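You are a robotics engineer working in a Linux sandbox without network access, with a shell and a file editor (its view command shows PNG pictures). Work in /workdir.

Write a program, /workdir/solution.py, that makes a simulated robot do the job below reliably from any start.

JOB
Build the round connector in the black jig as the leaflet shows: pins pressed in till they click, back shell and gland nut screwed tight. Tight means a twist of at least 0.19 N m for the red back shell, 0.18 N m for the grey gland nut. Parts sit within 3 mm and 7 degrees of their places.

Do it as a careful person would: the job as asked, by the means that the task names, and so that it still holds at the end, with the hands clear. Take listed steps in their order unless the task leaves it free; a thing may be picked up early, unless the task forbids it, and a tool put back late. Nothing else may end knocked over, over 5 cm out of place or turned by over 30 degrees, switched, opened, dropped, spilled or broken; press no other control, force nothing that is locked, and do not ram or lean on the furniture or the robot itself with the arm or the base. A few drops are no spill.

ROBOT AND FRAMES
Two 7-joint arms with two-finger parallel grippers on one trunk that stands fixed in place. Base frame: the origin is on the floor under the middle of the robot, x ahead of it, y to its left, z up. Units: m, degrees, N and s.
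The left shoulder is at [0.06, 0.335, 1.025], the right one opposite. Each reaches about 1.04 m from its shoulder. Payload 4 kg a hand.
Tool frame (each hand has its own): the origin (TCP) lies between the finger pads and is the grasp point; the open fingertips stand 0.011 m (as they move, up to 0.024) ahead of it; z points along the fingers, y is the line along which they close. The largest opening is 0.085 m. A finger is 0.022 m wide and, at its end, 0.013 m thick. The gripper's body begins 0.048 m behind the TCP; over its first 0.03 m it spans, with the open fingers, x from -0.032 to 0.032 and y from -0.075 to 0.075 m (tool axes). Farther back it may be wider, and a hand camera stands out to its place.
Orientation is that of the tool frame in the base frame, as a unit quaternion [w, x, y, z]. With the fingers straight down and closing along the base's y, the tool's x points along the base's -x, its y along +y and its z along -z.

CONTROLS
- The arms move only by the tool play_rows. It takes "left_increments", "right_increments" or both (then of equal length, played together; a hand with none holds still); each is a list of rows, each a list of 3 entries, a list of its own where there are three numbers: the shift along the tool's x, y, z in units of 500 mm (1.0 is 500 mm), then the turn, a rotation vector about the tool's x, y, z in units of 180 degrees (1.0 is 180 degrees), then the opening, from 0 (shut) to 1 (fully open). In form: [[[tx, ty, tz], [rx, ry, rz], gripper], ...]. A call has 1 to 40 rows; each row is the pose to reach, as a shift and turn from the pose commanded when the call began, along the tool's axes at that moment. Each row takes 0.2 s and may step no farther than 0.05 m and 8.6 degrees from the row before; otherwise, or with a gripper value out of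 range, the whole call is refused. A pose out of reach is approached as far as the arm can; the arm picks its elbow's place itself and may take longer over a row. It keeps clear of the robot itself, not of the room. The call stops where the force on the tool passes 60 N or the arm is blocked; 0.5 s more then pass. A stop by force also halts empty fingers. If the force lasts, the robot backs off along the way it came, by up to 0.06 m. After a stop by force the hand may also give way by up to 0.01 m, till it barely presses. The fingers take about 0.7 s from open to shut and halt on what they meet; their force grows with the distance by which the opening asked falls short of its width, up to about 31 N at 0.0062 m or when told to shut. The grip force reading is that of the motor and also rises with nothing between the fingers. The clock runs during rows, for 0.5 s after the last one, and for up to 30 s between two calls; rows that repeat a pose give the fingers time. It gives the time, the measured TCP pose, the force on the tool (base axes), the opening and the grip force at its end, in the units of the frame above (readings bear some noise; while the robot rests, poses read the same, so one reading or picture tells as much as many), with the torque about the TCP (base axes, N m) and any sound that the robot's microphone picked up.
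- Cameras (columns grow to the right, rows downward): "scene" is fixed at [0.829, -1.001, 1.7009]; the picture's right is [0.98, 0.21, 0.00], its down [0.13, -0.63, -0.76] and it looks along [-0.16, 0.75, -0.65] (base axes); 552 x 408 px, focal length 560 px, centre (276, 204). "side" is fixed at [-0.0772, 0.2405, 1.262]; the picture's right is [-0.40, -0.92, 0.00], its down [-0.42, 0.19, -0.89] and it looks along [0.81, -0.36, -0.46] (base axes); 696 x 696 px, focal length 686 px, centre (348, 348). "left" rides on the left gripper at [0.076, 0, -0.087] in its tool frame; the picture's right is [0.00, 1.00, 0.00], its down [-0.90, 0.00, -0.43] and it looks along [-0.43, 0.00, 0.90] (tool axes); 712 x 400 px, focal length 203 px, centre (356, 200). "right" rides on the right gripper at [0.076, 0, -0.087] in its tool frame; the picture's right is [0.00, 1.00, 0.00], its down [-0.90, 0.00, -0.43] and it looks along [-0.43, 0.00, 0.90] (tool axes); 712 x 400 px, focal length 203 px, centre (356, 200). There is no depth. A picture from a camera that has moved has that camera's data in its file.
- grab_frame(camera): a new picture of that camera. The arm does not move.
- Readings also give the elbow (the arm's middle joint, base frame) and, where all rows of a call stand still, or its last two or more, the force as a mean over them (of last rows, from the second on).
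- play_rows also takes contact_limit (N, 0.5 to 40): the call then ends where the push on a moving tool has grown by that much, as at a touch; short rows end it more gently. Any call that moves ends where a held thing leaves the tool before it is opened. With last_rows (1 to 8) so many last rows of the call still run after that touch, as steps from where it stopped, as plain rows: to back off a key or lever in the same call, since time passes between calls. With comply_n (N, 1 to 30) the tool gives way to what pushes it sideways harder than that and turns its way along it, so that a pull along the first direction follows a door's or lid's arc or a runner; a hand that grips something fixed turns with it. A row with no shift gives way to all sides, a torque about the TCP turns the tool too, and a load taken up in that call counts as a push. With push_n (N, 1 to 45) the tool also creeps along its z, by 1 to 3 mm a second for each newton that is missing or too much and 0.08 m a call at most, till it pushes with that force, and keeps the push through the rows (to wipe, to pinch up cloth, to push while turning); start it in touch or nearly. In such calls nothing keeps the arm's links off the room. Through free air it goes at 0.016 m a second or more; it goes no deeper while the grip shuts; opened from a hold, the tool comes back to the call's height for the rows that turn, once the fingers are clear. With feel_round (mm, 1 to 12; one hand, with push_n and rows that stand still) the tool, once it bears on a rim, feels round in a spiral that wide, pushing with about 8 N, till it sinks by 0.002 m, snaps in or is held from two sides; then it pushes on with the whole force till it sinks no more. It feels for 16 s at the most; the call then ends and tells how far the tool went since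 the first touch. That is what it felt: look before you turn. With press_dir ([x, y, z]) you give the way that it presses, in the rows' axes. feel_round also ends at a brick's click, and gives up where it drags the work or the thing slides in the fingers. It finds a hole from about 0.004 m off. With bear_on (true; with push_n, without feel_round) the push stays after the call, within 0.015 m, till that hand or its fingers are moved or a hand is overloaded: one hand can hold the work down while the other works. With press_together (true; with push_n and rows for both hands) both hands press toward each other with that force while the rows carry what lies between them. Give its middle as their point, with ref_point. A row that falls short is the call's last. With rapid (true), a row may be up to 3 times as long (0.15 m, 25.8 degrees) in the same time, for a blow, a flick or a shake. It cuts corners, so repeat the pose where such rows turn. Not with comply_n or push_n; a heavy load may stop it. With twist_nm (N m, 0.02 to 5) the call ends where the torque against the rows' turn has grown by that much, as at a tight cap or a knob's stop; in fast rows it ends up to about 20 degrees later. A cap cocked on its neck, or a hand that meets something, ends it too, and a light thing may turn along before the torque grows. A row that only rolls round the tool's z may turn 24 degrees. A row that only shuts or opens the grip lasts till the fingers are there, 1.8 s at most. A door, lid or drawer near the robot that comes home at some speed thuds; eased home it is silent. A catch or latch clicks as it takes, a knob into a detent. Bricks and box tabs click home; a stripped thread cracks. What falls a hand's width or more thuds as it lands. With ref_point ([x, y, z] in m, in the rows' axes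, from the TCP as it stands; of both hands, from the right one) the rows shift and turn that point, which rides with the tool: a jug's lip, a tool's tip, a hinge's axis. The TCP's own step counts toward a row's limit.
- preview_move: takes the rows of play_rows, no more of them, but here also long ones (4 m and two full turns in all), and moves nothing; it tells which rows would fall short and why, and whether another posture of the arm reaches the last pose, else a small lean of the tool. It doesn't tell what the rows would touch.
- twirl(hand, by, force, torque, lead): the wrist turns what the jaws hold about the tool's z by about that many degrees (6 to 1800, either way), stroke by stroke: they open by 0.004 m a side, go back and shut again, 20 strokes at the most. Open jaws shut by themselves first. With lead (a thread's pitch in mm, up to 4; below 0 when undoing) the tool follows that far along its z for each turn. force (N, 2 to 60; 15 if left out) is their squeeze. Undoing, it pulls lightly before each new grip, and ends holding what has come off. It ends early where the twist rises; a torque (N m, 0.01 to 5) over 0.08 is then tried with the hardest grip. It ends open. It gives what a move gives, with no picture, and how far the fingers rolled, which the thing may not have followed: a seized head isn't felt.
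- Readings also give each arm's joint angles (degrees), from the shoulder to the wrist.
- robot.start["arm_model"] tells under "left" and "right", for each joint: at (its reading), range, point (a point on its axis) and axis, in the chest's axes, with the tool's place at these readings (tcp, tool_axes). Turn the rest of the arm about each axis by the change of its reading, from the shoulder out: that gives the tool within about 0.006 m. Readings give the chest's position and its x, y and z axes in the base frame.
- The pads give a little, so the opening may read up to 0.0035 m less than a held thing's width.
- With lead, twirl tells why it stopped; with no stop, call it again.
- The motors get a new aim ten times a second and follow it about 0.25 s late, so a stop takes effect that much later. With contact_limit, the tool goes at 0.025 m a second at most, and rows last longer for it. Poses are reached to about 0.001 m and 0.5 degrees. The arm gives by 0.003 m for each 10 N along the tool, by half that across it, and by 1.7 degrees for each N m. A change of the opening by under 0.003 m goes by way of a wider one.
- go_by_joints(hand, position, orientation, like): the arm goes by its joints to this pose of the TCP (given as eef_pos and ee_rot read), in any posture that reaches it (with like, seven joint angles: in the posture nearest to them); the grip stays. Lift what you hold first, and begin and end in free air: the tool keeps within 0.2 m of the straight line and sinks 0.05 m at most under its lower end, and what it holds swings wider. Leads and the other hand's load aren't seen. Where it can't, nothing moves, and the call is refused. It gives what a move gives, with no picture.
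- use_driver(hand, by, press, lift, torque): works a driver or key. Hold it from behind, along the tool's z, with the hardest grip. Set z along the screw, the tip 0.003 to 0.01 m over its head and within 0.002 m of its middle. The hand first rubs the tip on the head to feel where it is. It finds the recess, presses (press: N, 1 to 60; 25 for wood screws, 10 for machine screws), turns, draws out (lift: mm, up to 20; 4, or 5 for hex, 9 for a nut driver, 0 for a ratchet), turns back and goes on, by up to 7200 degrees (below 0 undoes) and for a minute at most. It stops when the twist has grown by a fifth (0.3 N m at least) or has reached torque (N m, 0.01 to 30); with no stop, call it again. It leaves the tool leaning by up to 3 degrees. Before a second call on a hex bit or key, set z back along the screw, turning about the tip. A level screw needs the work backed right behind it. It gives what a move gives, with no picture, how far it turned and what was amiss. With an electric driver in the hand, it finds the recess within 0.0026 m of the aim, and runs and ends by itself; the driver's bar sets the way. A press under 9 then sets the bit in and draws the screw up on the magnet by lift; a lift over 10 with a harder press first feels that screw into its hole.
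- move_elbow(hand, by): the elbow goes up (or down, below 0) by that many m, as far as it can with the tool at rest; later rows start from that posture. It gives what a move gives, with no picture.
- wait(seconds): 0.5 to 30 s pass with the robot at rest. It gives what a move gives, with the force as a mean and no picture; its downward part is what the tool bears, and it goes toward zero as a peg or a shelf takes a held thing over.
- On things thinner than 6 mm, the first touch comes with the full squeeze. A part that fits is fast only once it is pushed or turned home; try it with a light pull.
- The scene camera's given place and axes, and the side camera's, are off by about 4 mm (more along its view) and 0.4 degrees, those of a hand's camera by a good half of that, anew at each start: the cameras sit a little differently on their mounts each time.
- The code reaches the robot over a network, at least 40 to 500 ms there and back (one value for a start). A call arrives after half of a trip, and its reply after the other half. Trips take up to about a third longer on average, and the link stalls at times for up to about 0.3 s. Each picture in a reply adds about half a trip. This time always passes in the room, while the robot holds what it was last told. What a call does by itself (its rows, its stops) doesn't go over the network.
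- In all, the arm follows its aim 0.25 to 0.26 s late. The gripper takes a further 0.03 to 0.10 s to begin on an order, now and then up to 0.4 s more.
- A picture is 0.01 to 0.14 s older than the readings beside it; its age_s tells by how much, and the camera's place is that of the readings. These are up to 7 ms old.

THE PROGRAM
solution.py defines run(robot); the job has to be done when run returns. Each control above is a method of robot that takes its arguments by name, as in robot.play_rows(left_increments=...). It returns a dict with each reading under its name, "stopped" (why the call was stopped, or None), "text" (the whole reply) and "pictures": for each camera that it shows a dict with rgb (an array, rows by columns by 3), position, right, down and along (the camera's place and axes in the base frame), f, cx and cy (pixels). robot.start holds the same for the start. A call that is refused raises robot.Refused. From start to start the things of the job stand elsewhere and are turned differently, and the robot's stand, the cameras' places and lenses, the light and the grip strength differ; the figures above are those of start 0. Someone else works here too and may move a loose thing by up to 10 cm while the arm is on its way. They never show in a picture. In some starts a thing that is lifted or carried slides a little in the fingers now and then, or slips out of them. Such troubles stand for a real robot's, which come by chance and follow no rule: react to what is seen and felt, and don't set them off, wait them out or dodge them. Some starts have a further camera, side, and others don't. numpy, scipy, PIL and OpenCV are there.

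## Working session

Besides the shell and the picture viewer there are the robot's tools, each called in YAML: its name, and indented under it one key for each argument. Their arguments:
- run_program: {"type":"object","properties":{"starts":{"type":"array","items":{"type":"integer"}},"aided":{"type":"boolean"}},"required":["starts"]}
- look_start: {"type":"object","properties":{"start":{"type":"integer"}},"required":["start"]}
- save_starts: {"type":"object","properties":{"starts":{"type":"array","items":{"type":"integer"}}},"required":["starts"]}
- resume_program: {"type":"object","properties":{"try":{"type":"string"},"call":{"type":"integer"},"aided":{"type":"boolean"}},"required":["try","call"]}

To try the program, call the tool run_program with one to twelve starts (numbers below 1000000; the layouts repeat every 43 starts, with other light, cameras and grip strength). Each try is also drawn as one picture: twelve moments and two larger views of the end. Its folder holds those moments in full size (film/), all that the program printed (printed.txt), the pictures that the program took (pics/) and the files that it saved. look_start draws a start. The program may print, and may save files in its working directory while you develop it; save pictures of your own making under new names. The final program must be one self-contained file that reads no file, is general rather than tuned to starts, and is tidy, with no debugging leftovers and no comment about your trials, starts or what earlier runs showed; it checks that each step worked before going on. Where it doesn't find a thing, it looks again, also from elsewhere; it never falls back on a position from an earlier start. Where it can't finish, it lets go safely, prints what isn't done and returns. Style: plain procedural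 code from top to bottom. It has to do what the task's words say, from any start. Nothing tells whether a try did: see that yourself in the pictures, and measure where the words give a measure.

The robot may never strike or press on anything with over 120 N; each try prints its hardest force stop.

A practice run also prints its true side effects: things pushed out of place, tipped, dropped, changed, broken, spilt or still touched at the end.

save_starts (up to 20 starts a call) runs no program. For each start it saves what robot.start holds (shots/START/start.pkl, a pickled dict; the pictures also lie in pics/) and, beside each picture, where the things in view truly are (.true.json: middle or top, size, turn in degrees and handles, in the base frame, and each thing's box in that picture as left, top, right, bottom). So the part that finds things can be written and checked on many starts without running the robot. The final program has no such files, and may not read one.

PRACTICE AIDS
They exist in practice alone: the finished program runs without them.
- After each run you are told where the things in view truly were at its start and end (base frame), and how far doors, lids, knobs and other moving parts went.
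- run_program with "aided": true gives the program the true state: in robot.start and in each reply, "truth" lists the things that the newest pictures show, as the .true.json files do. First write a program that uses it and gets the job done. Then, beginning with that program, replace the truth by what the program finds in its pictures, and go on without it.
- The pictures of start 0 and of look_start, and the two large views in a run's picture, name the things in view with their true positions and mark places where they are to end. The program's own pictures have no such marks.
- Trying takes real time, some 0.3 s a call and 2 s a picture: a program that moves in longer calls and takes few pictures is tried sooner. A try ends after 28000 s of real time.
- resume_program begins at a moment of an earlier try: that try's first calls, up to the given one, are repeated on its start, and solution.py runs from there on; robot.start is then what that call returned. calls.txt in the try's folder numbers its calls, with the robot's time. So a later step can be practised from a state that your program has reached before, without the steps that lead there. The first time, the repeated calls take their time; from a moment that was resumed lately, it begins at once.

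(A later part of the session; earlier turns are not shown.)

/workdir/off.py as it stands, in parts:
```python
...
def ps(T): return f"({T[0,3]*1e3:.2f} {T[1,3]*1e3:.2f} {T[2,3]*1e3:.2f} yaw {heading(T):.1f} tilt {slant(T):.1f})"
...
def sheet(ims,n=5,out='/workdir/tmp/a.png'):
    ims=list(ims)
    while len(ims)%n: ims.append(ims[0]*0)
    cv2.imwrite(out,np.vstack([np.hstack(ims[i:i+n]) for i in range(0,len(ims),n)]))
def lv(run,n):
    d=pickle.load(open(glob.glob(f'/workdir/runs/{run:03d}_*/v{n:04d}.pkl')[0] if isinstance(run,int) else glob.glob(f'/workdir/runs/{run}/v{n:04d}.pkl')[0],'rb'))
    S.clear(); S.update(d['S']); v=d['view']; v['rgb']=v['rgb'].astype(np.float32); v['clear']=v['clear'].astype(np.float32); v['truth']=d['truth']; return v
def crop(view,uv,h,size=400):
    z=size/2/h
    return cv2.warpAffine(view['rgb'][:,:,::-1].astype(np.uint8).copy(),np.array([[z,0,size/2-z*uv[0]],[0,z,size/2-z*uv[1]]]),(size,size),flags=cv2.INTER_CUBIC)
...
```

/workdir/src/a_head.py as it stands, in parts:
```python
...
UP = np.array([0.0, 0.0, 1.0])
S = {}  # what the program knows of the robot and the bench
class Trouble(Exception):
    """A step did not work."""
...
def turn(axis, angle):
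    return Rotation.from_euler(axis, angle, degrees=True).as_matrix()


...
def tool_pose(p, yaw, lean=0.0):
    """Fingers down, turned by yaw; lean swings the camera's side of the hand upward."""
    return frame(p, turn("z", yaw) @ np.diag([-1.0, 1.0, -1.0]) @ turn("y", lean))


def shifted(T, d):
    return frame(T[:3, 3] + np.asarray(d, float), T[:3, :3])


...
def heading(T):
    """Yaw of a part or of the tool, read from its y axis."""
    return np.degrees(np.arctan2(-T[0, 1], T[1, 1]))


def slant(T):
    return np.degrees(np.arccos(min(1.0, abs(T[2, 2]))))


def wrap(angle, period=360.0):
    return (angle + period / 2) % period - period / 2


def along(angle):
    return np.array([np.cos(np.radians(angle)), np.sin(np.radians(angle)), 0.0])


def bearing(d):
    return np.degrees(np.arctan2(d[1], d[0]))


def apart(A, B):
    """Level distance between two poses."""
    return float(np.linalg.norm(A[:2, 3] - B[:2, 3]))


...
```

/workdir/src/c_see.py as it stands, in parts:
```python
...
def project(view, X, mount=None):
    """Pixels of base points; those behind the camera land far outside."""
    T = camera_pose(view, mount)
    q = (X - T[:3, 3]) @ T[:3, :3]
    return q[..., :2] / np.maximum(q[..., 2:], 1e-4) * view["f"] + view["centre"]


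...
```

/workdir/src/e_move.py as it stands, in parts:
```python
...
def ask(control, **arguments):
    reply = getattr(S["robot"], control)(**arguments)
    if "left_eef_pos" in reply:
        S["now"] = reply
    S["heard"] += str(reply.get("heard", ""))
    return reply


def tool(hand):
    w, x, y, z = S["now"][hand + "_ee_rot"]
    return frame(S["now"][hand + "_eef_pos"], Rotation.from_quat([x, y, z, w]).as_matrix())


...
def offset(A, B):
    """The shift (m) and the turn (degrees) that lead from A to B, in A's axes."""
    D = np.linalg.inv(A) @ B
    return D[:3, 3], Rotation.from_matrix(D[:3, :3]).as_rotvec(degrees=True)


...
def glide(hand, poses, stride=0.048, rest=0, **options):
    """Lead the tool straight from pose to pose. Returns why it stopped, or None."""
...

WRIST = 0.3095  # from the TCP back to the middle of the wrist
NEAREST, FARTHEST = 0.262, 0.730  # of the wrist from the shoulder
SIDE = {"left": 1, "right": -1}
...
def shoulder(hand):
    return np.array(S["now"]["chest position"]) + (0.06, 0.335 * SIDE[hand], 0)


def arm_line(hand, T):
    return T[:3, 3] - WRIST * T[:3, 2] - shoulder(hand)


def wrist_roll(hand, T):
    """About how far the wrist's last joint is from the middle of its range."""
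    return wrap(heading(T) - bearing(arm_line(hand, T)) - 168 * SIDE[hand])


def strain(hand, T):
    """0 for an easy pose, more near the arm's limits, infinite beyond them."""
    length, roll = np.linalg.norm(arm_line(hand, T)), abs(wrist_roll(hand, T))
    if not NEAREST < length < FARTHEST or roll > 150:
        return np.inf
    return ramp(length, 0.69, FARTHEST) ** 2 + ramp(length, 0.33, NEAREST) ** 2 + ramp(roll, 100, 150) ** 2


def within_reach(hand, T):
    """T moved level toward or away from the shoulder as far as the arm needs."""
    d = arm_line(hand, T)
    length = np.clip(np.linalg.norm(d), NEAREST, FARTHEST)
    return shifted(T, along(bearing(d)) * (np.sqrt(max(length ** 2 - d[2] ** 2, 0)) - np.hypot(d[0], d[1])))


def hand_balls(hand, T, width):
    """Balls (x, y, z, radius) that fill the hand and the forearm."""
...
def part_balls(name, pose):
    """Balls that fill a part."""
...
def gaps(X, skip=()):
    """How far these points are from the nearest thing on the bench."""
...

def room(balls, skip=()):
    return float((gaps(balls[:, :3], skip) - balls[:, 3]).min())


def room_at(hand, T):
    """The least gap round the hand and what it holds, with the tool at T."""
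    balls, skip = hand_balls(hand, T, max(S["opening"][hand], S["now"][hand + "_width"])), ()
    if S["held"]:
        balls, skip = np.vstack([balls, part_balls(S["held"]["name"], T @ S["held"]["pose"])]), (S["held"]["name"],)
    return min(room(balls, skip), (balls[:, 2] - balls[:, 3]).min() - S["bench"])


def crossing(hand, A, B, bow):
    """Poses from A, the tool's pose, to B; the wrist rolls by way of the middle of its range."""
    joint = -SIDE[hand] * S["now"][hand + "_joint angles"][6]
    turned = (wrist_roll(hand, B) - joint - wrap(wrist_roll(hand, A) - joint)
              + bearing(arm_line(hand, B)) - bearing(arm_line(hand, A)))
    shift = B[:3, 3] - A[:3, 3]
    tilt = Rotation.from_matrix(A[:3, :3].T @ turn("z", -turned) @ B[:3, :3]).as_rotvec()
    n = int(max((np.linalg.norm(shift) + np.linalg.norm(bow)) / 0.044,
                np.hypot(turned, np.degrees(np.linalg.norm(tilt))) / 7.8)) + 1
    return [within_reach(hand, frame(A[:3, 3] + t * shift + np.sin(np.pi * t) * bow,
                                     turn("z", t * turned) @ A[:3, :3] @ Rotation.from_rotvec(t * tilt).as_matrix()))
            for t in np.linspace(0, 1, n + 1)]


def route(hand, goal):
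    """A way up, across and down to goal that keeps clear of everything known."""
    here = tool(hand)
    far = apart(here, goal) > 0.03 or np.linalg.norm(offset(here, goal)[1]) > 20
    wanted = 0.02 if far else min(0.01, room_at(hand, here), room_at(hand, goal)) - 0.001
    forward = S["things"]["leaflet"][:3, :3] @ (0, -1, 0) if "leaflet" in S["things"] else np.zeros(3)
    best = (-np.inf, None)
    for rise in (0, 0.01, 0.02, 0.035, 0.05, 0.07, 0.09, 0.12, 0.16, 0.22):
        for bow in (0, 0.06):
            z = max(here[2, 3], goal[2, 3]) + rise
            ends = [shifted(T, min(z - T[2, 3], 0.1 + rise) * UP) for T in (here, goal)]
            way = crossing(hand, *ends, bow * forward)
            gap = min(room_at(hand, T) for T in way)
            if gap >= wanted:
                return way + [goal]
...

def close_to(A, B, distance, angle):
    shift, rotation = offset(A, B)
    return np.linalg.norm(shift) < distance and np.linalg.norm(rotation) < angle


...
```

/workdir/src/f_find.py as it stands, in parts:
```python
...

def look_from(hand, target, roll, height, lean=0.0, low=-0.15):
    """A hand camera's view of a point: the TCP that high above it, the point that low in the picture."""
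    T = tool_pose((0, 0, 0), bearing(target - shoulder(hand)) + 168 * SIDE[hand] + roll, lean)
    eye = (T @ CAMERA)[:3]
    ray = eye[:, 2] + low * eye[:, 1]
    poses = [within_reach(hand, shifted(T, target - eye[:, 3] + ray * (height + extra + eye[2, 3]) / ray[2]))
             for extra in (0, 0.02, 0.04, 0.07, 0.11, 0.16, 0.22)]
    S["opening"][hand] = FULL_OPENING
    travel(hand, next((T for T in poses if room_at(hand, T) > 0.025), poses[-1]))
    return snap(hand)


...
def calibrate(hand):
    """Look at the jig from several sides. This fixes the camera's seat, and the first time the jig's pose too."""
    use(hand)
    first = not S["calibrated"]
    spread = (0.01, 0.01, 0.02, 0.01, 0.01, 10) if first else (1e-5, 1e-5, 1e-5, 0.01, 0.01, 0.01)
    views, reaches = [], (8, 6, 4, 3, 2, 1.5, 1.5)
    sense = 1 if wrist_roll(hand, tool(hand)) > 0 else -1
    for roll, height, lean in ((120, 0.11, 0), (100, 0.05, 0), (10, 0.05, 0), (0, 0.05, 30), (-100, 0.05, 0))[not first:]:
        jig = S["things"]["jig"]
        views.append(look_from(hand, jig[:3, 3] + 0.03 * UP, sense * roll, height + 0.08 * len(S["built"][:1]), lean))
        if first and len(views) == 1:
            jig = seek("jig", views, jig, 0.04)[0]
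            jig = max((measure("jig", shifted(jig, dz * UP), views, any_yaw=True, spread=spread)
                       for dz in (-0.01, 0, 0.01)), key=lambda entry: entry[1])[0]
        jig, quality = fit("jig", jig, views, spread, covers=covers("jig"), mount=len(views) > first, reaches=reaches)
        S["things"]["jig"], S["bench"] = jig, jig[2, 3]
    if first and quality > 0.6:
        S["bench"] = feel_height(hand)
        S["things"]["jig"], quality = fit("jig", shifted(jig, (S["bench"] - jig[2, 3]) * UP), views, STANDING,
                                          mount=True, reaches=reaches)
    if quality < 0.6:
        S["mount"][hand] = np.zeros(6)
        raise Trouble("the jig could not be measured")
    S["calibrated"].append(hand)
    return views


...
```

run_program:
  starts: [3,5,7]
  aided: true

```text
start 3: the program ran to its end; ended at 259 s after 118 calls; force stops 0; side effects: none; picture: runs/017_start3/film.png
truly, at the start (base frame, m): flanged shell middle [0.585, -0.111, 0.759], turned 79.0 degrees; orange insert middle [0.33, -0.105, 0.753], turned -5.0 degrees; white pin spacer middle [0.453, -0.569, 0.746], turned -102.0 degrees; black rubber seal middle [0.298, -0.247, 0.751], turned -137.0 degrees; yellow clamp ring middle [0.511, -0.309, 0.746], turned -30.0 degrees; green earth pin middle [0.441, -0.156, 0.777], turned -86.0 degrees; brass pin middle [0.436, -0.089, 0.778], turned -86.0 degrees; brass pin middle [0.439, -0.123, 0.778], turned -86.0 degrees; brass pin middle [0.444, -0.19, 0.778], turned -86.0 degrees; brass pin middle [0.447, -0.224, 0.778], turned -86.0 degrees; red back shell middle [0.496, -0.465, 0.778], turned -74.0 degrees; grey gland nut middle [0.363, -0.48, 0.753], turned -137.0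 degrees; leaflet middle [0.688, -0.418, 0.873], turned -93.0 degrees; pin rack middle [0.441, -0.156, 0.765], turned -86.0 degrees; door lever middle [0.872, 0.211, 1.021], turned to -0.0 degrees (shut 0.0, open 40.0)
truly, at the end (base frame, m): flanged shell middle [0.504, -0.202, 0.759], turned 167.0 degrees; orange insert middle [0.33, -0.105, 0.753], turned -5.0 degrees; white pin spacer middle [0.453, -0.569, 0.746], turned -102.0 degrees; black rubber seal middle [0.35, -0.348, 0.751], turned 57.0 degrees; yellow clamp ring middle [0.504, -0.369, 0.746], turned -179.0 degrees; green earth pin middle [0.488, -0.323, 0.745], turned 65.0 degrees; brass pin middle [0.488, -0.158, 0.744], turned -35.0 degrees; brass pin middle [0.439, -0.123, 0.778], turned -86.0 degrees; brass pin middle [0.444, -0.19, 0.778], turned -86.0 degrees; brass pin middle [0.405, -0.36, 0.761], turned 172.0 degrees; red back shell middle [0.496, -0.465, 0.778], turned -74.0 degrees; grey gland nut middle [0.363, -0.48, 0.753], turned -137.0 degrees
truly, parts that move: door lever turns from 0 (shut) to 40 (open) degrees: -0 at the start, -0 to -0 on the way, -0 at the end
d brass 1 [-0.22  0.24 75.44] axis [ 0.08 -0.24]
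[41 107s] TROUBLE brass 1 the arm does not reach
[42 109s] play_rows {'heard': 'thud'} [-0.6, -0.1, 0.4] w 0.0852
[42 109s] choose brass 4 right (437.8 -94.7 822.2 y-75.0 t0.0) False
[44 114s] look_for brass 4 True (436.3 -89.3 746.8 y94.0 t0.0) q 0.82
[44 114s]        ERR [ 0.3 -0.3  0.3] tilt 0 dyaw 0.0
[44 114s] choose brass 4 right (436.3 -89.3 822.2 y-60.0 t0.0) False
[53 127s] picked brass 4 [ 0.15 -0.15 75.64] axis [-0.04  0.16]
[55 136s] TROUBLE brass 4 the arm does not reach
[56 138s] choose ring right (512.5 -310.0 765.9 y-165.0 t0.0) False
[58 143s] look_for ring False (512.5 -310.0 739.8 y-0.0 t0.0) q 0.09
[58 143s]        ERR [ 8.5 59.  -0.2] tilt 0 dyaw -0.0
[58 143s] TROUBLE ring the ring is not where it was
[59 145s] choose shell right (587.5 -110.0 788.8 y-150.0 t0.0) False
[61 148s] look_for shell True (584.7 -111.0 739.8 y79.0 t0.0) q 0.79
[61 148s]        ERR [-0.3  0.  -0.2] tilt 0 dyaw 0.0
[61 148s] choose shell right (584.7 -111.0 788.8 y-105.0 t0.0) False
[63 153s] look_for shell True (585.0 -111.2 739.8 y78.8 t0.0) q 0.73
[63 153s]        ERR [-0.  -0.2 -0.2] tilt 0 dyaw -0.2
[63 153s] choose shell right (585.0 -111.2 788.8 y-105.0 t0.0) False
[71 164s] picked shell [-0.43  0.2  49.14] axis [ 0.12 -0.34]
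[73 172s] TROUBLE shell the arm does not reach
[74 173s] choose seal right (300.0 -250.0 777.9 y165.0 t0.0) False
[76 177s] look_for seal True (297.2 -246.9 739.8 y-0.0 t0.0) q 0.9
[76 177s]        ERR [-0.8  0.1 -0.2] tilt 0 dyaw -0.0
[76 177s] choose seal left (297.2 -246.9 777.9 y-0.0 t0.0) True
[79 188s] look_for seal True (297.8 -245.5 739.8 y-0.0 t0.0) q 0.57
[79 188s]        ERR [-0.2  1.5 -0.2] tilt 0 dyaw -0.0
[79 188s] choose seal left (297.8 -245.5 777.9 y-0.0 t0.0) True
[90 202s] picked seal [ 0.38  0.08 37.54] axis [-0.12 -0.23]
[92 209s] play_rows {'heard': 'thud'} [0.4, 0.3, -0.1] w 0.0852
[96 217s] DROPPED seal [0.35, -0.348, 0.751] 180 57.0
[105 239s] CASE seal 96 105
[105 239s] choose spacer right (452.5 -570.0 764.1 y120.0 t0.0) False
[108 249s] TROUBLE spacer the arm does not reach
[109 250s] choose insert right (330.0 -107.5 777.6 y-135.0 t0.0) False
[111 252s] TROUBLE insert the arm does not reach
[112 253s] choose nut right (365.0 -480.0 768.2 y120.0 t0.0) False
[114 255s] TROUBLE nut the arm does not reach
[115 256s] choose back right (497.5 -467.5 783.9 y135.0 t0.0) False
[117 258s] TROUBLE back the arm does not reach

start 5: the program ran to its end; ended at 206 s after 91 calls; force stops 0; side effects: none; picture: runs/017_start5/film.png
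truly, at the start (base frame, m): flanged shell middle [0.486, -0.113, 0.759], turned -128.0 degrees; orange insert middle [0.573, 0.123, 0.753], turned -131.0 degrees; white pin spacer middle [0.894, -0.143, 0.746], turned 96.0 degrees; black rubber seal middle [0.614, -0.25, 0.751], turned 161.0 degrees; yellow clamp ring middle [0.789, -0.137, 0.746], turned 175.0 degrees; green earth pin middle [0.419, 0.08, 0.777], turned -50.0 degrees; brass pin middle [0.375, 0.132, 0.778], turned -50.0 degrees; brass pin middle [0.397, 0.106, 0.778], turned -50.0 degrees; brass pin middle [0.441, 0.054, 0.778], turned -50.0 degrees; brass pin middle [0.463, 0.029, 0.778], turned -50.0 degrees; red back shell middle [0.702, -0.27, 0.778], turned -97.0 degrees; grey gland nut middle [0.705, -0.11, 0.753], turned -157.0 degrees; pin rack middle [0.419, 0.08, 0.765], turned -50.0 degrees; leaflet middle [0.763, 0.14, 0.873], turned -46.0 degrees
truly, at the end (base frame, m): flanged shell middle [0.496, -0.109, 0.759], turned -130.0 degrees; orange insert middle [0.573, 0.123, 0.753], turned -131.0 degrees; white pin spacer middle [0.894, -0.143, 0.746], turned 96.0 degrees; black rubber seal middle [0.609, -0.2, 0.751], turned -56.0 degrees; yellow clamp ring middle [0.789, -0.137, 0.746], turned 175.0 degrees; green earth pin middle [0.592, 0.033, 0.745], turned -56.0 degrees; brass pin middle [0.375, 0.132, 0.778], turned -50.0 degrees; brass pin middle [0.397, 0.106, 0.778], turned -50.0 degrees; brass pin middle [0.441, 0.054, 0.778], turned -50.0 degrees; brass pin middle [0.463, 0.029, 0.778], turned -50.0 degrees; red back shell middle [0.702, -0.27, 0.778], turned -97.0 degrees; grey gland nut middle [0.705, -0.11, 0.753], turned -157.0 degrees; pin rack middle [0.419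, 0.08, 0.765], turned -50.0 degrees; leaflet middle [0.763, 0.14, 0.873], turned -46.0 degrees; door middle [0.298, 0.864, 0.999], turned to 0.0 degrees (shut 0.0, open 100.0)
truly, parts that move: door lever turns from 0 (shut) to 40 (open) degrees: -0 at the start, -0 to -0 on the way, -0 at the end; door turns from 0 (shut) to 100 (open) degrees: 0 at the start, 0 to 0 on the way, 0 at the end
rth right (420.6 77.0 822.2 y165.0 t0.0) False
[17 65s] look_for earth True (417.9 80.8 743.8 y130.0 t0.0) q 0.71
[17 65s]        ERR [-1.1  0.8 -0.2] tilt 0 dyaw -0.0
[17 65s] choose earth right (417.9 80.8 822.2 y165.0 t0.0) False
[25 79s] picked earth [ 0.25  0.19 78.23] axis [-0.37 -0.18]
[31 93s] DROPPED earth [0.592, 0.033, 0.745] 88 -56.0
[33 100s] TROUBLE earth the arm does not reach
[34 101s] choose brass 1 right (464.3 24.9 822.2 y165.0 t0.0) False
[36 104s] TROUBLE brass 1 the arm does not reach
[37 106s] choose brass 4 right (376.9 129.1 822.2 y165.0 t0.0) False
[39 109s] TROUBLE brass 4 the arm does not reach
[40 111s] choose seal right (615.6 -253.0 777.9 y150.0 t0.0) False
[42 115s] look_for seal True (613.8 -250.4 739.8 y-0.0 t0.0) q 0.95
[42 115s]        ERR [-0.2 -0.4 -0.2] tilt 0 dyaw -0.0
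[42 115s] choose seal right (613.8 -250.4 777.9 y150.0 t0.0) False
[52 130s] picked seal [ 0.15 -0.06 37.44] axis [-0.19  0.17]
[58 145s] DROPPED seal [0.609, -0.2, 0.751] 90 -56.0
[60 151s] TROUBLE seal the arm does not reach
[61 152s] choose ring right (785.8 -138.0 767.4 y180.0 t10.0) True
[63 156s] TROUBLE ring the arm does not reach
[64 158s] choose spacer right (891.7 -155.5 766.7 y180.0 t30.0) True
[66 161s] TROUBLE spacer the arm does not reach
[67 163s] choose back right (705.6 -275.5 783.9 y150.0 t0.0) False
[69 166s] TROUBLE back the arm does not reach
[70 167s] choose nut right (708.1 -113.0 768.2 y165.0 t0.0) False
[72 171s] TROUBLE nut the arm does not reach
[73 172s] choose shell right (485.6 -115.5 788.8 y-165.0 t0.0) False
[75 176s] look_for shell True (485.7 -113.3 739.8 y-128.1 t0.0) q 0.75
[75 176s]        ERR [-0.3 -0.3 -0.2] tilt 0 dyaw -0.1
[75 176s] choose shell right (485.7 -113.3 788.8 y-165.0 t0.0) False
[84 191s] picked shell [ 0.32  0.07 49.14] axis [ 0.01 -0.11]
[85 193s] play_rows {'stopped': 'stopped in row 7 (right hand): the held thing left the tool; the commanded pose is now the measured one'} [0.1, 1.0, -0.9] w 0.0
[85 193s] TROUBLE shell the arm was stopped on its way: stopped in row 7 (right hand): the held thing left the tool; the commanded pose is now the measured one
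[86 195s] choose insert right (570.6 119.5 777.6 y-120.0 t0.0) False
[88 199s] look_for insert True (571.9 124.1 739.8 y-130.9 t0.0) q 0.71
[88 199s]        ERR [ 0.3 -0.1 -0.2] tilt 0 dyaw 0.1
[88 199s] choose insert right (571.9 124.1 777.6 y180.0 t0.0) False
[90 204s] TROUBLE insert the arm does not reach

start 7: the program ran to its end; ended at 332 s after 172 calls; force stops 0; side effects: pc shell on the floor; picture: runs/017_start7/film.png
truly, at the start (base frame, m): flanged shell middle [0.469, 0.123, 0.759], turned -118.0 degrees; orange insert middle [0.563, -0.087, 0.753], turned -46.0 degrees; white pin spacer middle [0.521, -0.033, 0.746], turned 123.0 degrees; black rubber seal middle [0.6, 0.203, 0.751], turned 109.0 degrees; yellow clamp ring middle [0.67, 0.1, 0.746], turned 89.0 degrees; green earth pin middle [0.554, 0.168, 0.777], turned -47.0 degrees; brass pin middle [0.507, 0.217, 0.778], turned -47.0 degrees; brass pin middle [0.53, 0.192, 0.778], turned -47.0 degrees; brass pin middle [0.577, 0.143, 0.778], turned -47.0 degrees; brass pin middle [0.6, 0.118, 0.778], turned -47.0 degrees; red back shell middle [0.739, -0.197, 0.778], turned -41.0 degrees; grey gland nut middle [0.681, -0.095, 0.753], turned -60.0 degrees; pin rack middle [0.554, 0.168, 0.765], turned -47.0 degrees; leaflet middle [0.785, 0.229, 0.873], turned -44.0 degrees; door lever middle [0.573, 0.731, 1.021], turned to -0.0 degrees (shut 0.0, open 40.0)
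truly, at the end (base frame, m): flanged shell middle [0.903, -0.527, 0.019], turned -28.0 degrees; orange insert middle [0.563, -0.087, 0.753], turned -46.0 degrees; white pin spacer middle [0.521, -0.033, 0.746], turned 123.0 degrees; black rubber seal middle [0.721, 0.129, 0.751], turned -19.0 degrees; yellow clamp ring middle [0.681, 0.028, 0.776], turned 33.0 degrees; green earth pin middle [0.58, 0.1, 0.745], turned -132.0 degrees; brass pin middle [0.565, 0.062, 0.744], turned -57.0 degrees; brass pin middle [0.53, 0.192, 0.778], turned -47.0 degrees; brass pin middle [0.577, 0.143, 0.778], turned -47.0 degrees; brass pin middle [0.573, 0.041, 0.744], turned -44.0 degrees; red back shell middle [0.739, -0.197, 0.778], turned -41.0 degrees; grey gland nut middle [0.698, -0.12, 0.753], turned -79.0 degrees; leaflet middle [0.785, 0.229, 0.873], turned -44.0 degrees; pin rack middle [0.554, 0.168, 0.765], turned -47.0 degrees
truly, parts that move: door lever turns from 0 (shut) to 40 (open) degrees: -0 at the start, -0 to -0 on the way, -0 at the end
 left (504.0 220.2 822.2 y105.0 t0.0) False
[69 158s] look_for brass 4 True (507.1 217.3 746.8 y134.0 t0.0) q 0.85
[69 158s]        ERR [0.1 0.3 0.3] tilt 0 dyaw 0.0
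[69 158s] choose brass 4 left (507.1 217.3 822.2 y105.0 t0.0) False
[75 167s] picked brass 4 [-0.17 -0.02 75.24] axis [0.16 0.02]
[81 180s] DROPPED brass 4 [0.549, 0.07, 0.75] 99 147.0
[89 197s] CASE brass 4 81 89
[89 197s] choose nut left (679.8 -92.3 769.7 y135.0 t10.0) True
[91 202s] look_for nut True (681.2 -94.9 739.8 y-0.0 t0.0) q 0.74
[91 202s]        ERR [0.2 0.1 0. ] tilt 0 dyaw -0.0
[91 202s] choose nut left (679.7 -93.4 769.7 y135.0 t10.0) True
[99 213s] picked nut [-3.16  0.08 29.52] axis [ 9.7  -0.43]
[105 224s] DROPPED nut [0.698, -0.12, 0.753] 0 -79.0
[113 240s] CASE nut 105 113
[113 240s] choose seal left (601.3 211.2 777.9 y45.0 t0.0) False
[115 244s] look_for seal True (599.8 203.4 739.8 y0.0 t0.0) q 0.92
[115 244s]        ERR [-0.2  0.4 -0.2] tilt 0 dyaw 0.0
[115 244s] choose seal left (599.8 203.4 777.9 y45.0 t0.0) False
[124 254s] picked seal [ 0.94 -0.08 38.34] axis [0.27 0.24]
[130 268s] DROPPED seal [0.721, 0.129, 0.751] 0 -19.0
[132 272s] TROUBLE seal the arm does not reach
[133 273s] choose spacer left (521.3 -31.3 764.1 y90.0 t0.0) False
[135 275s] TROUBLE spacer the arm does not reach
[136 276s] choose back right (736.3 -196.3 783.9 y-60.0 t0.0) True
[138 278s] TROUBLE back the arm does not reach
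[139 279s] choose insert left (561.3 -88.8 777.6 y105.0 t0.0) False
[141 282s] TROUBLE insert the arm does not reach
[142 284s] choose shell left (468.8 123.7 788.8 y135.0 t0.0) False
[144 287s] look_for shell True (467.9 122.9 739.8 y-118.1 t0.0) q 0.68
[144 287s]        ERR [-1.1 -0.1 -0.2] tilt 0 dyaw -0.1
[144 287s] choose shell left (467.9 122.9 788.8 y135.0 t0.0) False
[149 294s] picked shell [-0.15  0.2  49.44] axis [ 0.23 -0.34]
[151 299s] play_rows {'heard': 'thud'} [-0.1, -1.0, -0.4] w 0.0851
[152 302s] wait {'heard': 'thud, thud'} [0.5, 0.1, 0.1] w 0.0851
[155 305s] DROPPED shell [0.903, -0.527, 0.019] 180 -28.0
[155 305s] choose ring left (668.8 101.2 765.9 y-165.0 t0.0) False
[157 309s] look_for ring True (669.5 100.3 739.8 y0.0 t0.0) q 0.85
[157 309s]        ERR [-0.5  0.3 -0.2] tilt 0 dyaw 0.0
[157 309s] choose ring left (669.5 100.3 765.9 y-165.0 t0.0) False
[163 316s] picked ring [-0.18  0.02 26.04] axis [-0.1  -0.13]
[169 328s] DROPPED ring [0.681, 0.028, 0.776] 0 33.0
[171 331s] TROUBLE ring the arm does not reach
```

```bash
cd /workdir; grep -h "calibrated\|TOUCH\|push_n" runs/017_start*/printed.txt | cut -c1-150; cat > t.py <<'E'
exec(open('off.py').read())
for run in ('017_start5','017_start7','017_start3'):
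  for f in sorted(glob.glob(f'runs/{run}/v*.pkl')):
    n=int(f[-8:-4]); v=lv(run,n); h=S['busy']
    if v['camera']!=h: continue
    T=tool(h); print(run[-1],n,h[0],np.round(S['now'][h+'_joint angles']).astype(int),'roll',round(wrist_roll(h,T)),'len %.2f'%np.linalg.norm(arm_line(h,T)))
E
python t.py | head -80
```

```text
[13 40s] play_rows {'stopped': 'TOUCH z793.9'} [-0.4, -0.4, 0.4] w 0.0002
[14 41s] play_rows {'push': "{'push_n': 3} z793.9"} [-1.3, -0.6, 2.7] w 0.0002
[15 42s] calibrated right (410.1 -350.0 739.8 y-90.2 t0.0) [-0.67 -0.64  1.1   2.29 -0.73  0.98] 0.92
[13 45s] play_rows {'stopped': 'TOUCH z793.9'} [0.5, 0.8, 0.5] w 0.0
[14 46s] play_rows {'push': "{'push_n': 3} z793.9"} [-0.5, -0.6, 3.4] w 0.0
[15 48s] calibrated right (572.6 -63.6 739.8 y-45.2 t0.0) [ 5.01  1.76 -1.13 -1.98 -3.53  1.66] 0.93
[14 46s] play_rows {'stopped': 'TOUCH z793.9'} [0.2, -0.1, 0.7] w 0.0001
[15 48s] play_rows {'push': "{'push_n': 3} z793.9"} [-1.2, 0.6, 3.8] w 0.0001
[16 49s] calibrated left (643.5 7.1 739.8 y-45.0 t0.0) [ 1.88 -3.27  2.09 -0.32 -1.93 -1.83] 0.93
5 3 r [  4  55 -50  67  41  75 108] roll 121 len 0.61
5 5 r [  4  58 -44  71  40  66  90] roll 103 len 0.60
5 7 r [ 13  48 -24  82  21  54   8] roll 12 len 0.56
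5 9 r [ 11  36 -13 120  24  -4  -5] roll 6 len 0.38
5 11 r [ 43  50  23  76 -21  58 -76] roll -103 len 0.59
5 17 r [ 55  41  12  79  -9  61 -56] roll -76 len 0.58
5 30 r [  53   46   46   68  148  -78 -147] roll 0 len 0.62
5 42 r [  43   78   92   82  102  -94 -171] roll -50 len 0.57
5 57 r [  44   57   79   70  124  -91 -132] roll 0 len 0.61
5 75 r [  69   74   94  100  106  -91 -133] roll -24 len 0.49
5 88 r [  61   79   86   43  100  -95 -138] roll 6 len 0.69
7 4 l [ 23  61 -17  38  15  82 128] roll -121 len 0.70
7 6 l [ 22  65 -14  40  13  76 110] roll -102 len 0.69
7 8 l [30 56  5 58 -5 66 26] roll -11 len 0.65
7 10 l [ 17  41 -10 103 -17   8  36] roll -6 len 0.47
7 12 l [ 46  64  42  49 -38  77 -74] roll 103 len 0.68
7 18 l [ 47  45  52  87 -38  66 -78] roll 121 len 0.54
7 20 l [ 33  39  26  86 -18  59  12] roll 16 len 0.55
7 34 l [24 42  2 64 -1 73 13] roll 0 len 0.63
7 37 l [ 33  44  28  85 -23  57 -80] roll 111 len 0.55
7 39 l [27 55 -2 58  2 67 10] roll 1 len 0.65
7 41 l [23 38 -3 93  2 50 12] roll -1 len 0.51
7 43 l [ 14  45 -33  90  29  53 103] roll -114 len 0.52
7 45 l [ 12  46 -17  71  13  65  60] roll -57 len 0.60
7 58 l [30 55  6 37 -5 87 14] roll 0 len 0.70
7 61 l [ 36  49  27  77 -24  59 -83] roll 112 len 0.58
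7 63 l [30 58 -1 55  1 66 11] roll 1 len 0.65
7 65 l [26 41 -2 86  2 54 12] roll -1 len 0.55
7 67 l [ 17  51 -31  81  29  56 107] roll -116 len 0.56
7 69 l [  5  32 -12  99   8  51  54] roll -49 len 0.49
7 80 l [30 46 10 57 -8 78 17] roll 0 len 0.65
7 83 l [ 39  46  33  86 -28  56 -78] roll 112 len 0.55
7 85 l [31 53  4 67 -4 60 13] roll 2 len 0.62
7 87 l [28 38  3 96 -3 46 17] roll -2 len 0.50
7 89 l [ 16  44 -29  92  25  51 105] roll -114 len 0.52
7 91 l [33 68 -3 34  1 69 11] roll 1 len 0.71
7 104 l [32 64 -7 18  6 97 11] roll 0 len 0.73
7 107 l [  31   75    4   18   -4   87 -102] roll 116 len 0.73
7 109 l [35 76 -5 14  5 90 11] roll 1 len 0.73
7 111 l [32 72 -6 24  5 84 12] roll -1 len 0.72
7 113 l [ 36  76 -16  16  16  88 127] roll -117 len 0.73
7 115 l [  5  48 -14  81  13  53 114] roll -110 len 0.56
7 129 l [  -4   58  -65   58 -130  -88  166] roll 0 len 0.64
7 144 l [ -14   77  -93  101 -103  -90  138] roll -6 len 0.47
7 154 l [  -6   66  -93   77 -112  -98  146] roll 0 len 0.57
7 157 l [  -1   78  -78   52 -106  -88  115] roll 48 len 0.66
7 168 l [  12   66  -65   33 -123  -98  176] roll 0 len 0.71
3 3 r [  11   20   16  118   -8   44 -101] roll -122 len 0.39
3 5 r [  9  27   9 123  -8  31 -84] roll -106 len 0.37
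3 7 r [-16  25 -17 128  15  29 -13] roll -11 len 0.33
3 9 r [-43  26 -26 140  24 -10   7] roll 19 len 0.27
3 11 r [-51  47 -66 118  56  54  62] roll 105 len 0.38
3 17 r [-19  48 -71 105  50  66  65] roll 99 len 0.45
3 19 r [-15  44 -64 105  45  62  39] roll 68 len 0.45
3 32 r [-19  34 -49 109  33  52  44] roll 63 len 0.43
3 44 r [ 24  30 -11 101   7  50  66] roll 60 len 0.48
3 58 r [ 30  43  42 106 -40  47  48] roll 0 len 0.46
3 61 r [ 43  52  41  77 -35  63  32] roll -5 len 0.58
3 63 r [ 38  50  30  78 -26  60  70] roll 40 len 0.58
3 76 r [ -29   43  -69  139 -115  -45   75] roll -47 len 0.27
3 79 l [ 56  58 -27  62  25  65  98] roll -100 len 0.63
3 95 l [  54   67  -66   31 -122  -99  176] roll 0 len 0.71
3 98 l [  55   78  -59   19 -123  -92   68] roll 114 len 0.73
3 101 l [  63   76  -40   18 -142  -90 -175] roll 1 len 0.73
3 103 l [  59   65  -21   45 -160  -72 -175] roll -1 len 0.68
3 105 l [  61   73  -43   33 -139  -82  -64] roll -116 len 0.71
```

```bash
cd /workdir && python - <<'E'
p='src/e_move.py'; s=open(p).read()
a=s.index('def wrist_roll'); b=s.index('def within_reach')
s=s[:a]+'''def wrist_roll(hand, T):
    """How far the tool's yaw is from the middle of the wrist's range."""
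    return wrap(heading(T) - bearing(arm_line(hand, T)) - 168 * SIDE[hand])


def strain(hand, T):
    """0 for an easy pose, more near the arm's limits, infinite beyond them. The elbow is taken to be up."""
    d = arm_line(hand, T)
    length = np.linalg.norm(d)
    if not NEAREST - 0.001 < length < FARTHEST + 0.001:
        return np.inf
    dip = np.arccos((FOREARM ** 2 + length ** 2 - UPPER_ARM ** 2) / (2 * FOREARM * length)) - np.arcsin(d[2] / length)
    R = (turn("z", bearing(d)) @ turn("y", np.degrees(dip) + 90)).T @ T[:3, :3]
    swing, bend, roll = Rotation.from_matrix(R).as_euler("ZYZ", degrees=True)
    loads = np.array([(length - 0.69) / (FARTHEST - 0.69 + 0.001), (0.33 - length) / (0.33 - NEAREST + 0.001),
                      (abs(wrap(roll + 168 * SIDE[hand])) - 100) / 50, (abs(swing) - 80) / 40, (bend - 100) / 14, (22 - bend) / 12])
    return np.inf if loads.max() > 1 else float((np.maximum(loads, 0) ** 2).sum())


'''+s[b:]
s=s.replace('''WRIST = 0.3095  # from the TCP back to the middle of the wrist''','''UPPER_ARM, FOREARM, WRIST = 0.421, 0.315, 0.3095  # the last from the middle of the wrist to the TCP''')
a=s.index('def room(balls'); b=s.index('def close_to')
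s=s[:a]+'''def room(balls, skip=()):
    """The least gap between a set of balls and the things on the bench."""
    return (gaps(balls[..., :3], skip) - balls[..., 3]).min(-1)


def room_at(hand, T, lifts=0.0):
    """The least gap round the hand and what it holds, with the tool at T or that much higher."""
    balls, skip = hand_balls(hand, T, max(S["opening"][hand], S["now"][hand + "_width"])), ()
    if S["held"]:
        balls, skip = np.vstack([balls, part_balls(S["held"]["name"], T @ S["held"]["pose"])]), (S["held"]["name"],)
    balls = balls + np.multiply.outer(lifts, (0, 0, 1, 0))[..., None, :]
    return np.minimum(room(balls, skip), (balls[..., 2] - balls[..., 3]).min(-1) - S["bench"] + 0.005)


def crossing(hand, A, B, bow):
    """Poses from A, the tool's pose, to B. The wrist rolls by way of the middle of its range, upright if need be."""
    joint = -SIDE[hand] * S["now"][hand + "_joint angles"][6]
    turned = (wrist_roll(hand, B) - joint - wrap(wrist_roll(hand, A) - joint)
              + bearing(arm_line(hand, B)) - bearing(arm_line(hand, A)))
    shift, leans = B[:3, 3] - A[:3, 3], np.array([leaning(A), leaning(B)])
    for knots, turns, dips in (((0, 1), (0, 1), leans), ((0, 0.25, 0.75, 1), (0, 0, 1, 1), (leans[0], 0, 0, leans[1]))):
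        rates = np.hypot(np.diff(turns) * turned, np.diff(dips)) / np.diff(knots)
        n = int(max((np.linalg.norm(shift) + np.linalg.norm(bow)) / pace(), rates.max() / 7.8)) + 1
        way = [within_reach(hand, tool_pose(A[:3, 3] + t * shift + np.sin(np.pi * t) * bow,
                                            heading(A) + turned * np.interp(t, knots, turns), np.interp(t, knots, dips)))
               for t in np.linspace(0, 1, n + 1)]
        if np.abs(leans).max() < 10 or all(strain(hand, T) < np.inf for T in way):
            break
    return way


def pace():
    """The longest step of a row: what is held goes slowly."""
    return 0.02 if S["held"] else 0.044


def route(hand, goal):
    """A way to goal that keeps clear of everything known; a held part stays low, so that a fall does little."""
    here = tool(hand)
    far = apart(here, goal) > 0.03 or np.linalg.norm(offset(here, goal)[1]) > 20
    wanted = 0.016 if far else min(0.01, room_at(hand, here), room_at(hand, goal)) - 0.001
    level = (min if S["held"] else max)(here[2, 3], goal[2, 3])
    ends = [shifted(T, min(level - T[2, 3], 0.1) * UP) for T in (here, goal)]
    lifts = np.r_[np.arange(0, 0.06, 0.005), np.arange(0.06, 0.25, 0.015)]
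    ways = []
    for bow in (0, 0.04, -0.04, 0.08, -0.08) if apart(here, goal) > 0.08 else (0,):
        way = crossing(hand, *ends, bow * along(bearing(goal[:3, 3] - here[:3, 3]) + 90))
        free = np.array([np.minimum.accumulate(room_at(hand, T, lifts)[::-1])[::-1] for T in way])
        needed = lifts[(free >= np.minimum(wanted, free[:, -1:])).argmax(1)]
        run = np.r_[0, np.cumsum([apart(A, B) + 0.003 for A, B in zip(way, way[1:])])]
        needed = (needed - 1.2 * np.maximum(0, np.abs(run[:, None] - run) - 1.1 * run[1])).max(1)
        gap = min(wanted, free[:, -1].min())
        ways.append((needed.mean() + 0.15 * abs(bow) - 20 * gap, gap,
                     [within_reach(hand, shifted(T, lift * UP)) for T, lift in zip(way, needed)]))
    _, gap, way = min(ways, key=lambda entry: entry[0])
    if gap < min(wanted, 0):
        raise Trouble("there is no free way for the hand")
    return way + [shifted(goal, max(0, way[-1][2, 3] - goal[2, 3]) * UP), goal]


def unwind(hand):
    """Bring the arm back to its usual posture, high over the bench."""
    glide(hand, [shifted(tool(hand), max(0, S["bench"] + 0.28 - tool(hand)[2, 3]) * UP)], stride=pace())
    direction = np.clip(bearing(tool(hand)[:3, 3] - shoulder(hand)), -45, 45)
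    T = tool_pose(shoulder(hand) + 0.40 * along(direction) + 0.03 * UP, direction + 180)
    x, y, z, w = Rotation.from_matrix(T[:3, :3]).as_quat()
    ask("go_by_joints", hand=hand, position=T[:3, 3].tolist(), orientation=[w, x, y, z],
        like=[-direction, 20, 0, 85, 0, 75, 0])


def travel(hand, goal, rest=2):
    """Go to goal through free air."""
    for attempt in range(3):
        if attempt == 2 or abs(S["now"][hand + "_joint angles"][4]) > 100 and S["now"][hand + "_joint angles"][5] < 0:
            unwind(hand)
        stopped = glide(hand, route(hand, goal), stride=pace() + 0.004, rest=rest)
        if stopped:
            raise Trouble("the arm was stopped on its way: " + stopped)
        if close_to(tool(hand), goal, 0.006, 3):
            return
    raise Trouble("the arm does not reach")


'''+s[b:]
open(p,'w').write(s)
p='src/a_head.py'; s=open(p).read()
s=s.replace('''def slant(T):''','''def leaning(T):
    """The tool's lean, as tool_pose takes it."""
    return np.degrees(np.arctan2(T[2, 0], -T[2, 2]))


def slant(T):''')
open(p,'w').write(s)
p='src/f_find.py'; s=open(p).read()
s=s.replace("for roll, height, lean in ((120, 0.11, 0), (100, 0.05, 0), (10, 0.05, 0), (0, 0.05, 30), (-100, 0.05, 0))[not first:]:","for roll, height, low in ((120, 0.11, -0.15), (100, 0.05, 0), (10, 0.05, 0.1), (0, 0.05, -0.5), (-100, 0.05, 0))[not first:]:")
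s=s.replace("height + 0.08 * len(S[\"built\"][:1]), lean))","height + 0.08 * len(S[\"built\"][:1]), low))")
s=s.replace("def look_from(hand, target, roll, height, lean=0.0, low=-0.15):","def look_from(hand, target, roll, height, low=-0.15):").replace("+ 168 * SIDE[hand] + roll, lean)\n    eye","+ 168 * SIDE[hand] + roll)\n    eye")
open(p,'w').write(s)
E
cat > t.py <<'E'
exec(open('off.py').read())
import re
src=open('src/e_move.py').read()
for run in ('017_start5','017_start7','016_start2'):
  for f in sorted(glob.glob(f'runs/{run}/v*.pkl'))[2:24:2]:
    n=int(f[-8:-4]); v=lv(run,n); h=S['busy']
    T=tool(h); d=arm_line(h,T); length=np.linalg.norm(d)
    dip = np.arccos(min(1,(FOREARM ** 2 + length ** 2 - UPPER_ARM ** 2) / (2 * FOREARM * length))) - np.arcsin(d[2] / length)
    R = (turn("z", bearing(d)) @ turn("y", np.degrees(dip) + 90)).T @ T[:3, :3]
    e=Rotation.from_matrix(R).as_euler("ZYZ", degrees=True)
    print(run[-1],n,h[0],np.round(S['now'][h+'_joint angles']).astype(int),'roll',round(wrist_roll(h,T)),'lean',round(leaning(T)),e,round(wrap(e[2]+168*SIDE[h])),round(strain(h,T),2))
v=lv('015_start1',297); S['held']=S['held']; h='left'
t=time.time(); w=route(h,shifted(tool(h),(0.12,0.05,-0.1))); print(time.time()-t); print([ps(T) for T in w])
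E
python t.py
```

```text
5 7 r [ 13  48 -24  82  21  54   8] roll 12 lean 0 [  0.29  52.23 156.23] -12 0.0
5 11 r [ 43  50  23  76 -21  58 -76] roll -103 lean 0 [ -0.12  56.36 -88.84] 103 0.0
5 30 r [  53   46   46   68  148  -78 -147] roll 0 lean 0 [  0.1   72.85 167.98] 0 0.0
5 42 r [  43   78   92   82  102  -94 -171] roll -50 lean 0 [   0.3    53.15 -142.08] 50 0.0
5 58 r [  44   57   79   70  124  -91 -132] roll 0 lean 0 [ -0.12  71.56 168.18] 0 0.0
5 88 r [  61   79   86   43  100  -95 -138] roll 6 lean 0 [ -0.23  74.55 162.12] -6 0.0
7 8 l [30 56  5 58 -5 66 26] roll -11 lean 0 [  -0.25   66.36 -156.64] 11 0.0
7 12 l [ 46  64  42  49 -38  77 -74] roll 103 lean 0 [-0.06 71.7  88.89] -103 0.0
7 20 l [ 33  39  26  86 -18  59  12] roll 16 lean 0 [  0.16  57.08 176.16] -16 0.0
7 35 l [24 42  2 64 -1 73 13] roll 0 lean 0 [   0.16   73.55 -168.41] 0 0.0
7 39 l [27 55 -2 58  2 67 10] roll 1 lean 0 [   0.12   66.93 -169.13] -1 0.0
7 43 l [ 14  45 -33  90  29  53 103] roll -114 lean 0 [  0.22  48.67 -54.58] 113 0.07
7 58 l [30 55  6 37 -5 87 14] roll 0 lean 0 [   0.05   87.69 -168.26] 0 0.07
7 61 l [ 36  49  27  77 -24  59 -83] roll 112 lean 0 [-0.19 56.35 80.01] -112 0.06
7 65 l [26 41 -2 86  2 54 12] roll -1 lean 0 [   0.14   54.1  -166.94] 1 0.0
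7 69 l [  5  32 -12  99   8  51  54] roll -49 lean 0 [  -0.2    50.44 -118.79] 49 0.0
7 81 l [30 46 10 57 -8 78 17] roll 0 lean 0 [  -0.1    77.6  -168.13] 0 0.0
2 22 l [ 52  55  48  54 -38  83 -59] roll 91 lean 0 [ -0.49  76.62 101.13] -91 0.0
2 26 l [ 37  71  43  23 -40  92 -67] roll 88 lean 0 [  0.02  89.06 104.44] -88 0.71
2 30 l [  6  30  19 119 -17  33  40] roll -10 lean 0 [   0.27   31.3  -158.58] 9 0.0
2 39 l [  5  32  17 120 -18  30  40] roll -9 lean 0 [   0.17   29.05 -159.09] 9 0.0
2 43 l [  6  33  18 120 -20  30  42] roll -9 lean 0 [   0.23   28.33 -158.8 ] 9 0.0
2 50 l [ 23  62   4  46 -21  46  34] roll -10 lean 30 [ -15.32   45.57 -149.39] 19 0.0
2 61 l [ 23  65   4  48 -23  41  36] roll -10 lean 30 [ -17.13   40.17 -147.02] 21 0.0
2 65 l [ 23  65   4  48 -22  41  36] roll -11 lean 30 [ -17.02   40.23 -146.92] 21 0.0
2 72 l [ 17  63   1  45  -1  72 104] roll -91 lean 0 [ -0.09  72.13 -76.59] 91 0.0
2 83 l [ 16  63   0  47   0  70 104] roll -91 lean 0 [ -0.17  70.05 -76.55] 91 0.0
2 87 l [ 17  63   2  48  -2  70 105] roll -91 lean 0 [ -0.17  69.68 -76.52] 91 0.0
0.4034299850463867
['(607.30 -29.90 906.70 yaw 60.4 tilt 0.1)', '(609.54 -4.55 906.70 yaw 60.4 tilt 0.1)', '(612.48 19.12 906.70 yaw 60.4 tilt 0.1)', '(616.77 39.55 906.70 yaw 60.4 tilt 0.1)', '(622.95 55.45 891.52 yaw 60.4 tilt 0.1)', '(631.39 65.92 871.79 yaw 60.4 tilt 0.1)', '(642.30 70.47 854.01 yaw 60.4 tilt 0.1)', '(655.67 69.09 834.27 yaw 60.4 tilt 0.1)', '(671.32 62.27 826.70 yaw 60.4 tilt 0.1)', '(688.85 50.93 811.52 yaw 60.4 tilt 0.1)', '(707.72 36.36 801.70 yaw 60.4 tilt 0.1)', '(715.62 25.62 801.70 yaw 60.4 tilt 0.1)', '(727.30 20.10 801.70 yaw 60.4 tilt 0.2)', '(727.30 20.10 801.70 yaw 60.4 tilt 0.2)']
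```

```bash
cd /workdir && grep -h "DROPPED\|CASE" runs/017_start[37]/printed.txt; cat > t.py <<'E'
exec(open('off.py').read())
ims=[]
for run,ns,c in (('017_start7',(37,39,41,43),None),('017_start7',(61,63,65,67),None),('017_start7',(83,85,87,89),(0.549,0.07,0.75)),('016_start2',(22,24,26,26),(0.757,-0.156,0.759))):
    for n in ns:
        try: v=lv(run,n)
        except Exception as e: print(run,n,'missing'); ims.append(np.zeros((300,300,3),np.uint8)); continue
        name={37:'earth',61:'brass 1',83:'brass 4'}.get(ns[0])
        p=np.array(c) if c else S['things'][name][:3,3]
        ims.append(crop(v,project(v,p),70,300))
sheet(ims,4)
E
python t.py; ls runs/017_start7 | head -40 | tr '\n' ' '
```

```text
[96 217s] DROPPED seal [0.35, -0.348, 0.751] 180 57.0
[105 239s] CASE seal 96 105
[35 93s] DROPPED earth [0.558, 0.077, 0.745] 88 -130.0
[43 110s] CASE earth 35 43
[59 136s] DROPPED brass 1 [0.574, 0.041, 0.744] 87 -44.0
[67 153s] CASE brass 1 59 67
[81 180s] DROPPED brass 4 [0.549, 0.07, 0.75] 99 147.0
[89 197s] CASE brass 4 81 89
[105 224s] DROPPED nut [0.698, -0.12, 0.753] 0 -79.0
[113 240s] CASE nut 105 113
[130 268s] DROPPED seal [0.721, 0.129, 0.751] 0 -19.0
[155 305s] DROPPED shell [0.903, -0.527, 0.019] 180 -28.0
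[169 328s] DROPPED ring [0.681, 0.028, 0.776] 0 33.0
calls.txt film film.png pics printed.txt solution.py state_0016_begun.pkl v0004.pkl v0006.pkl v0008.pkl v0010.pkl v0012.pkl v0018.pkl v0020.pkl v0034.pkl v0035.pkl v0037.pkl v0039.pkl v0041.pkl v0043.pkl v0045.pkl v0058.pkl v0059.pkl v0061.pkl v0063.pkl v0065.pkl v0067.pkl v0069.pkl v0080.pkl v0081.pkl v0083.pkl v0085.pkl v0087.pkl v0089.pkl v0091.pkl v0104.pkl v0105.pkl v0107.pkl v0109.pkl v0111.pkl 
```

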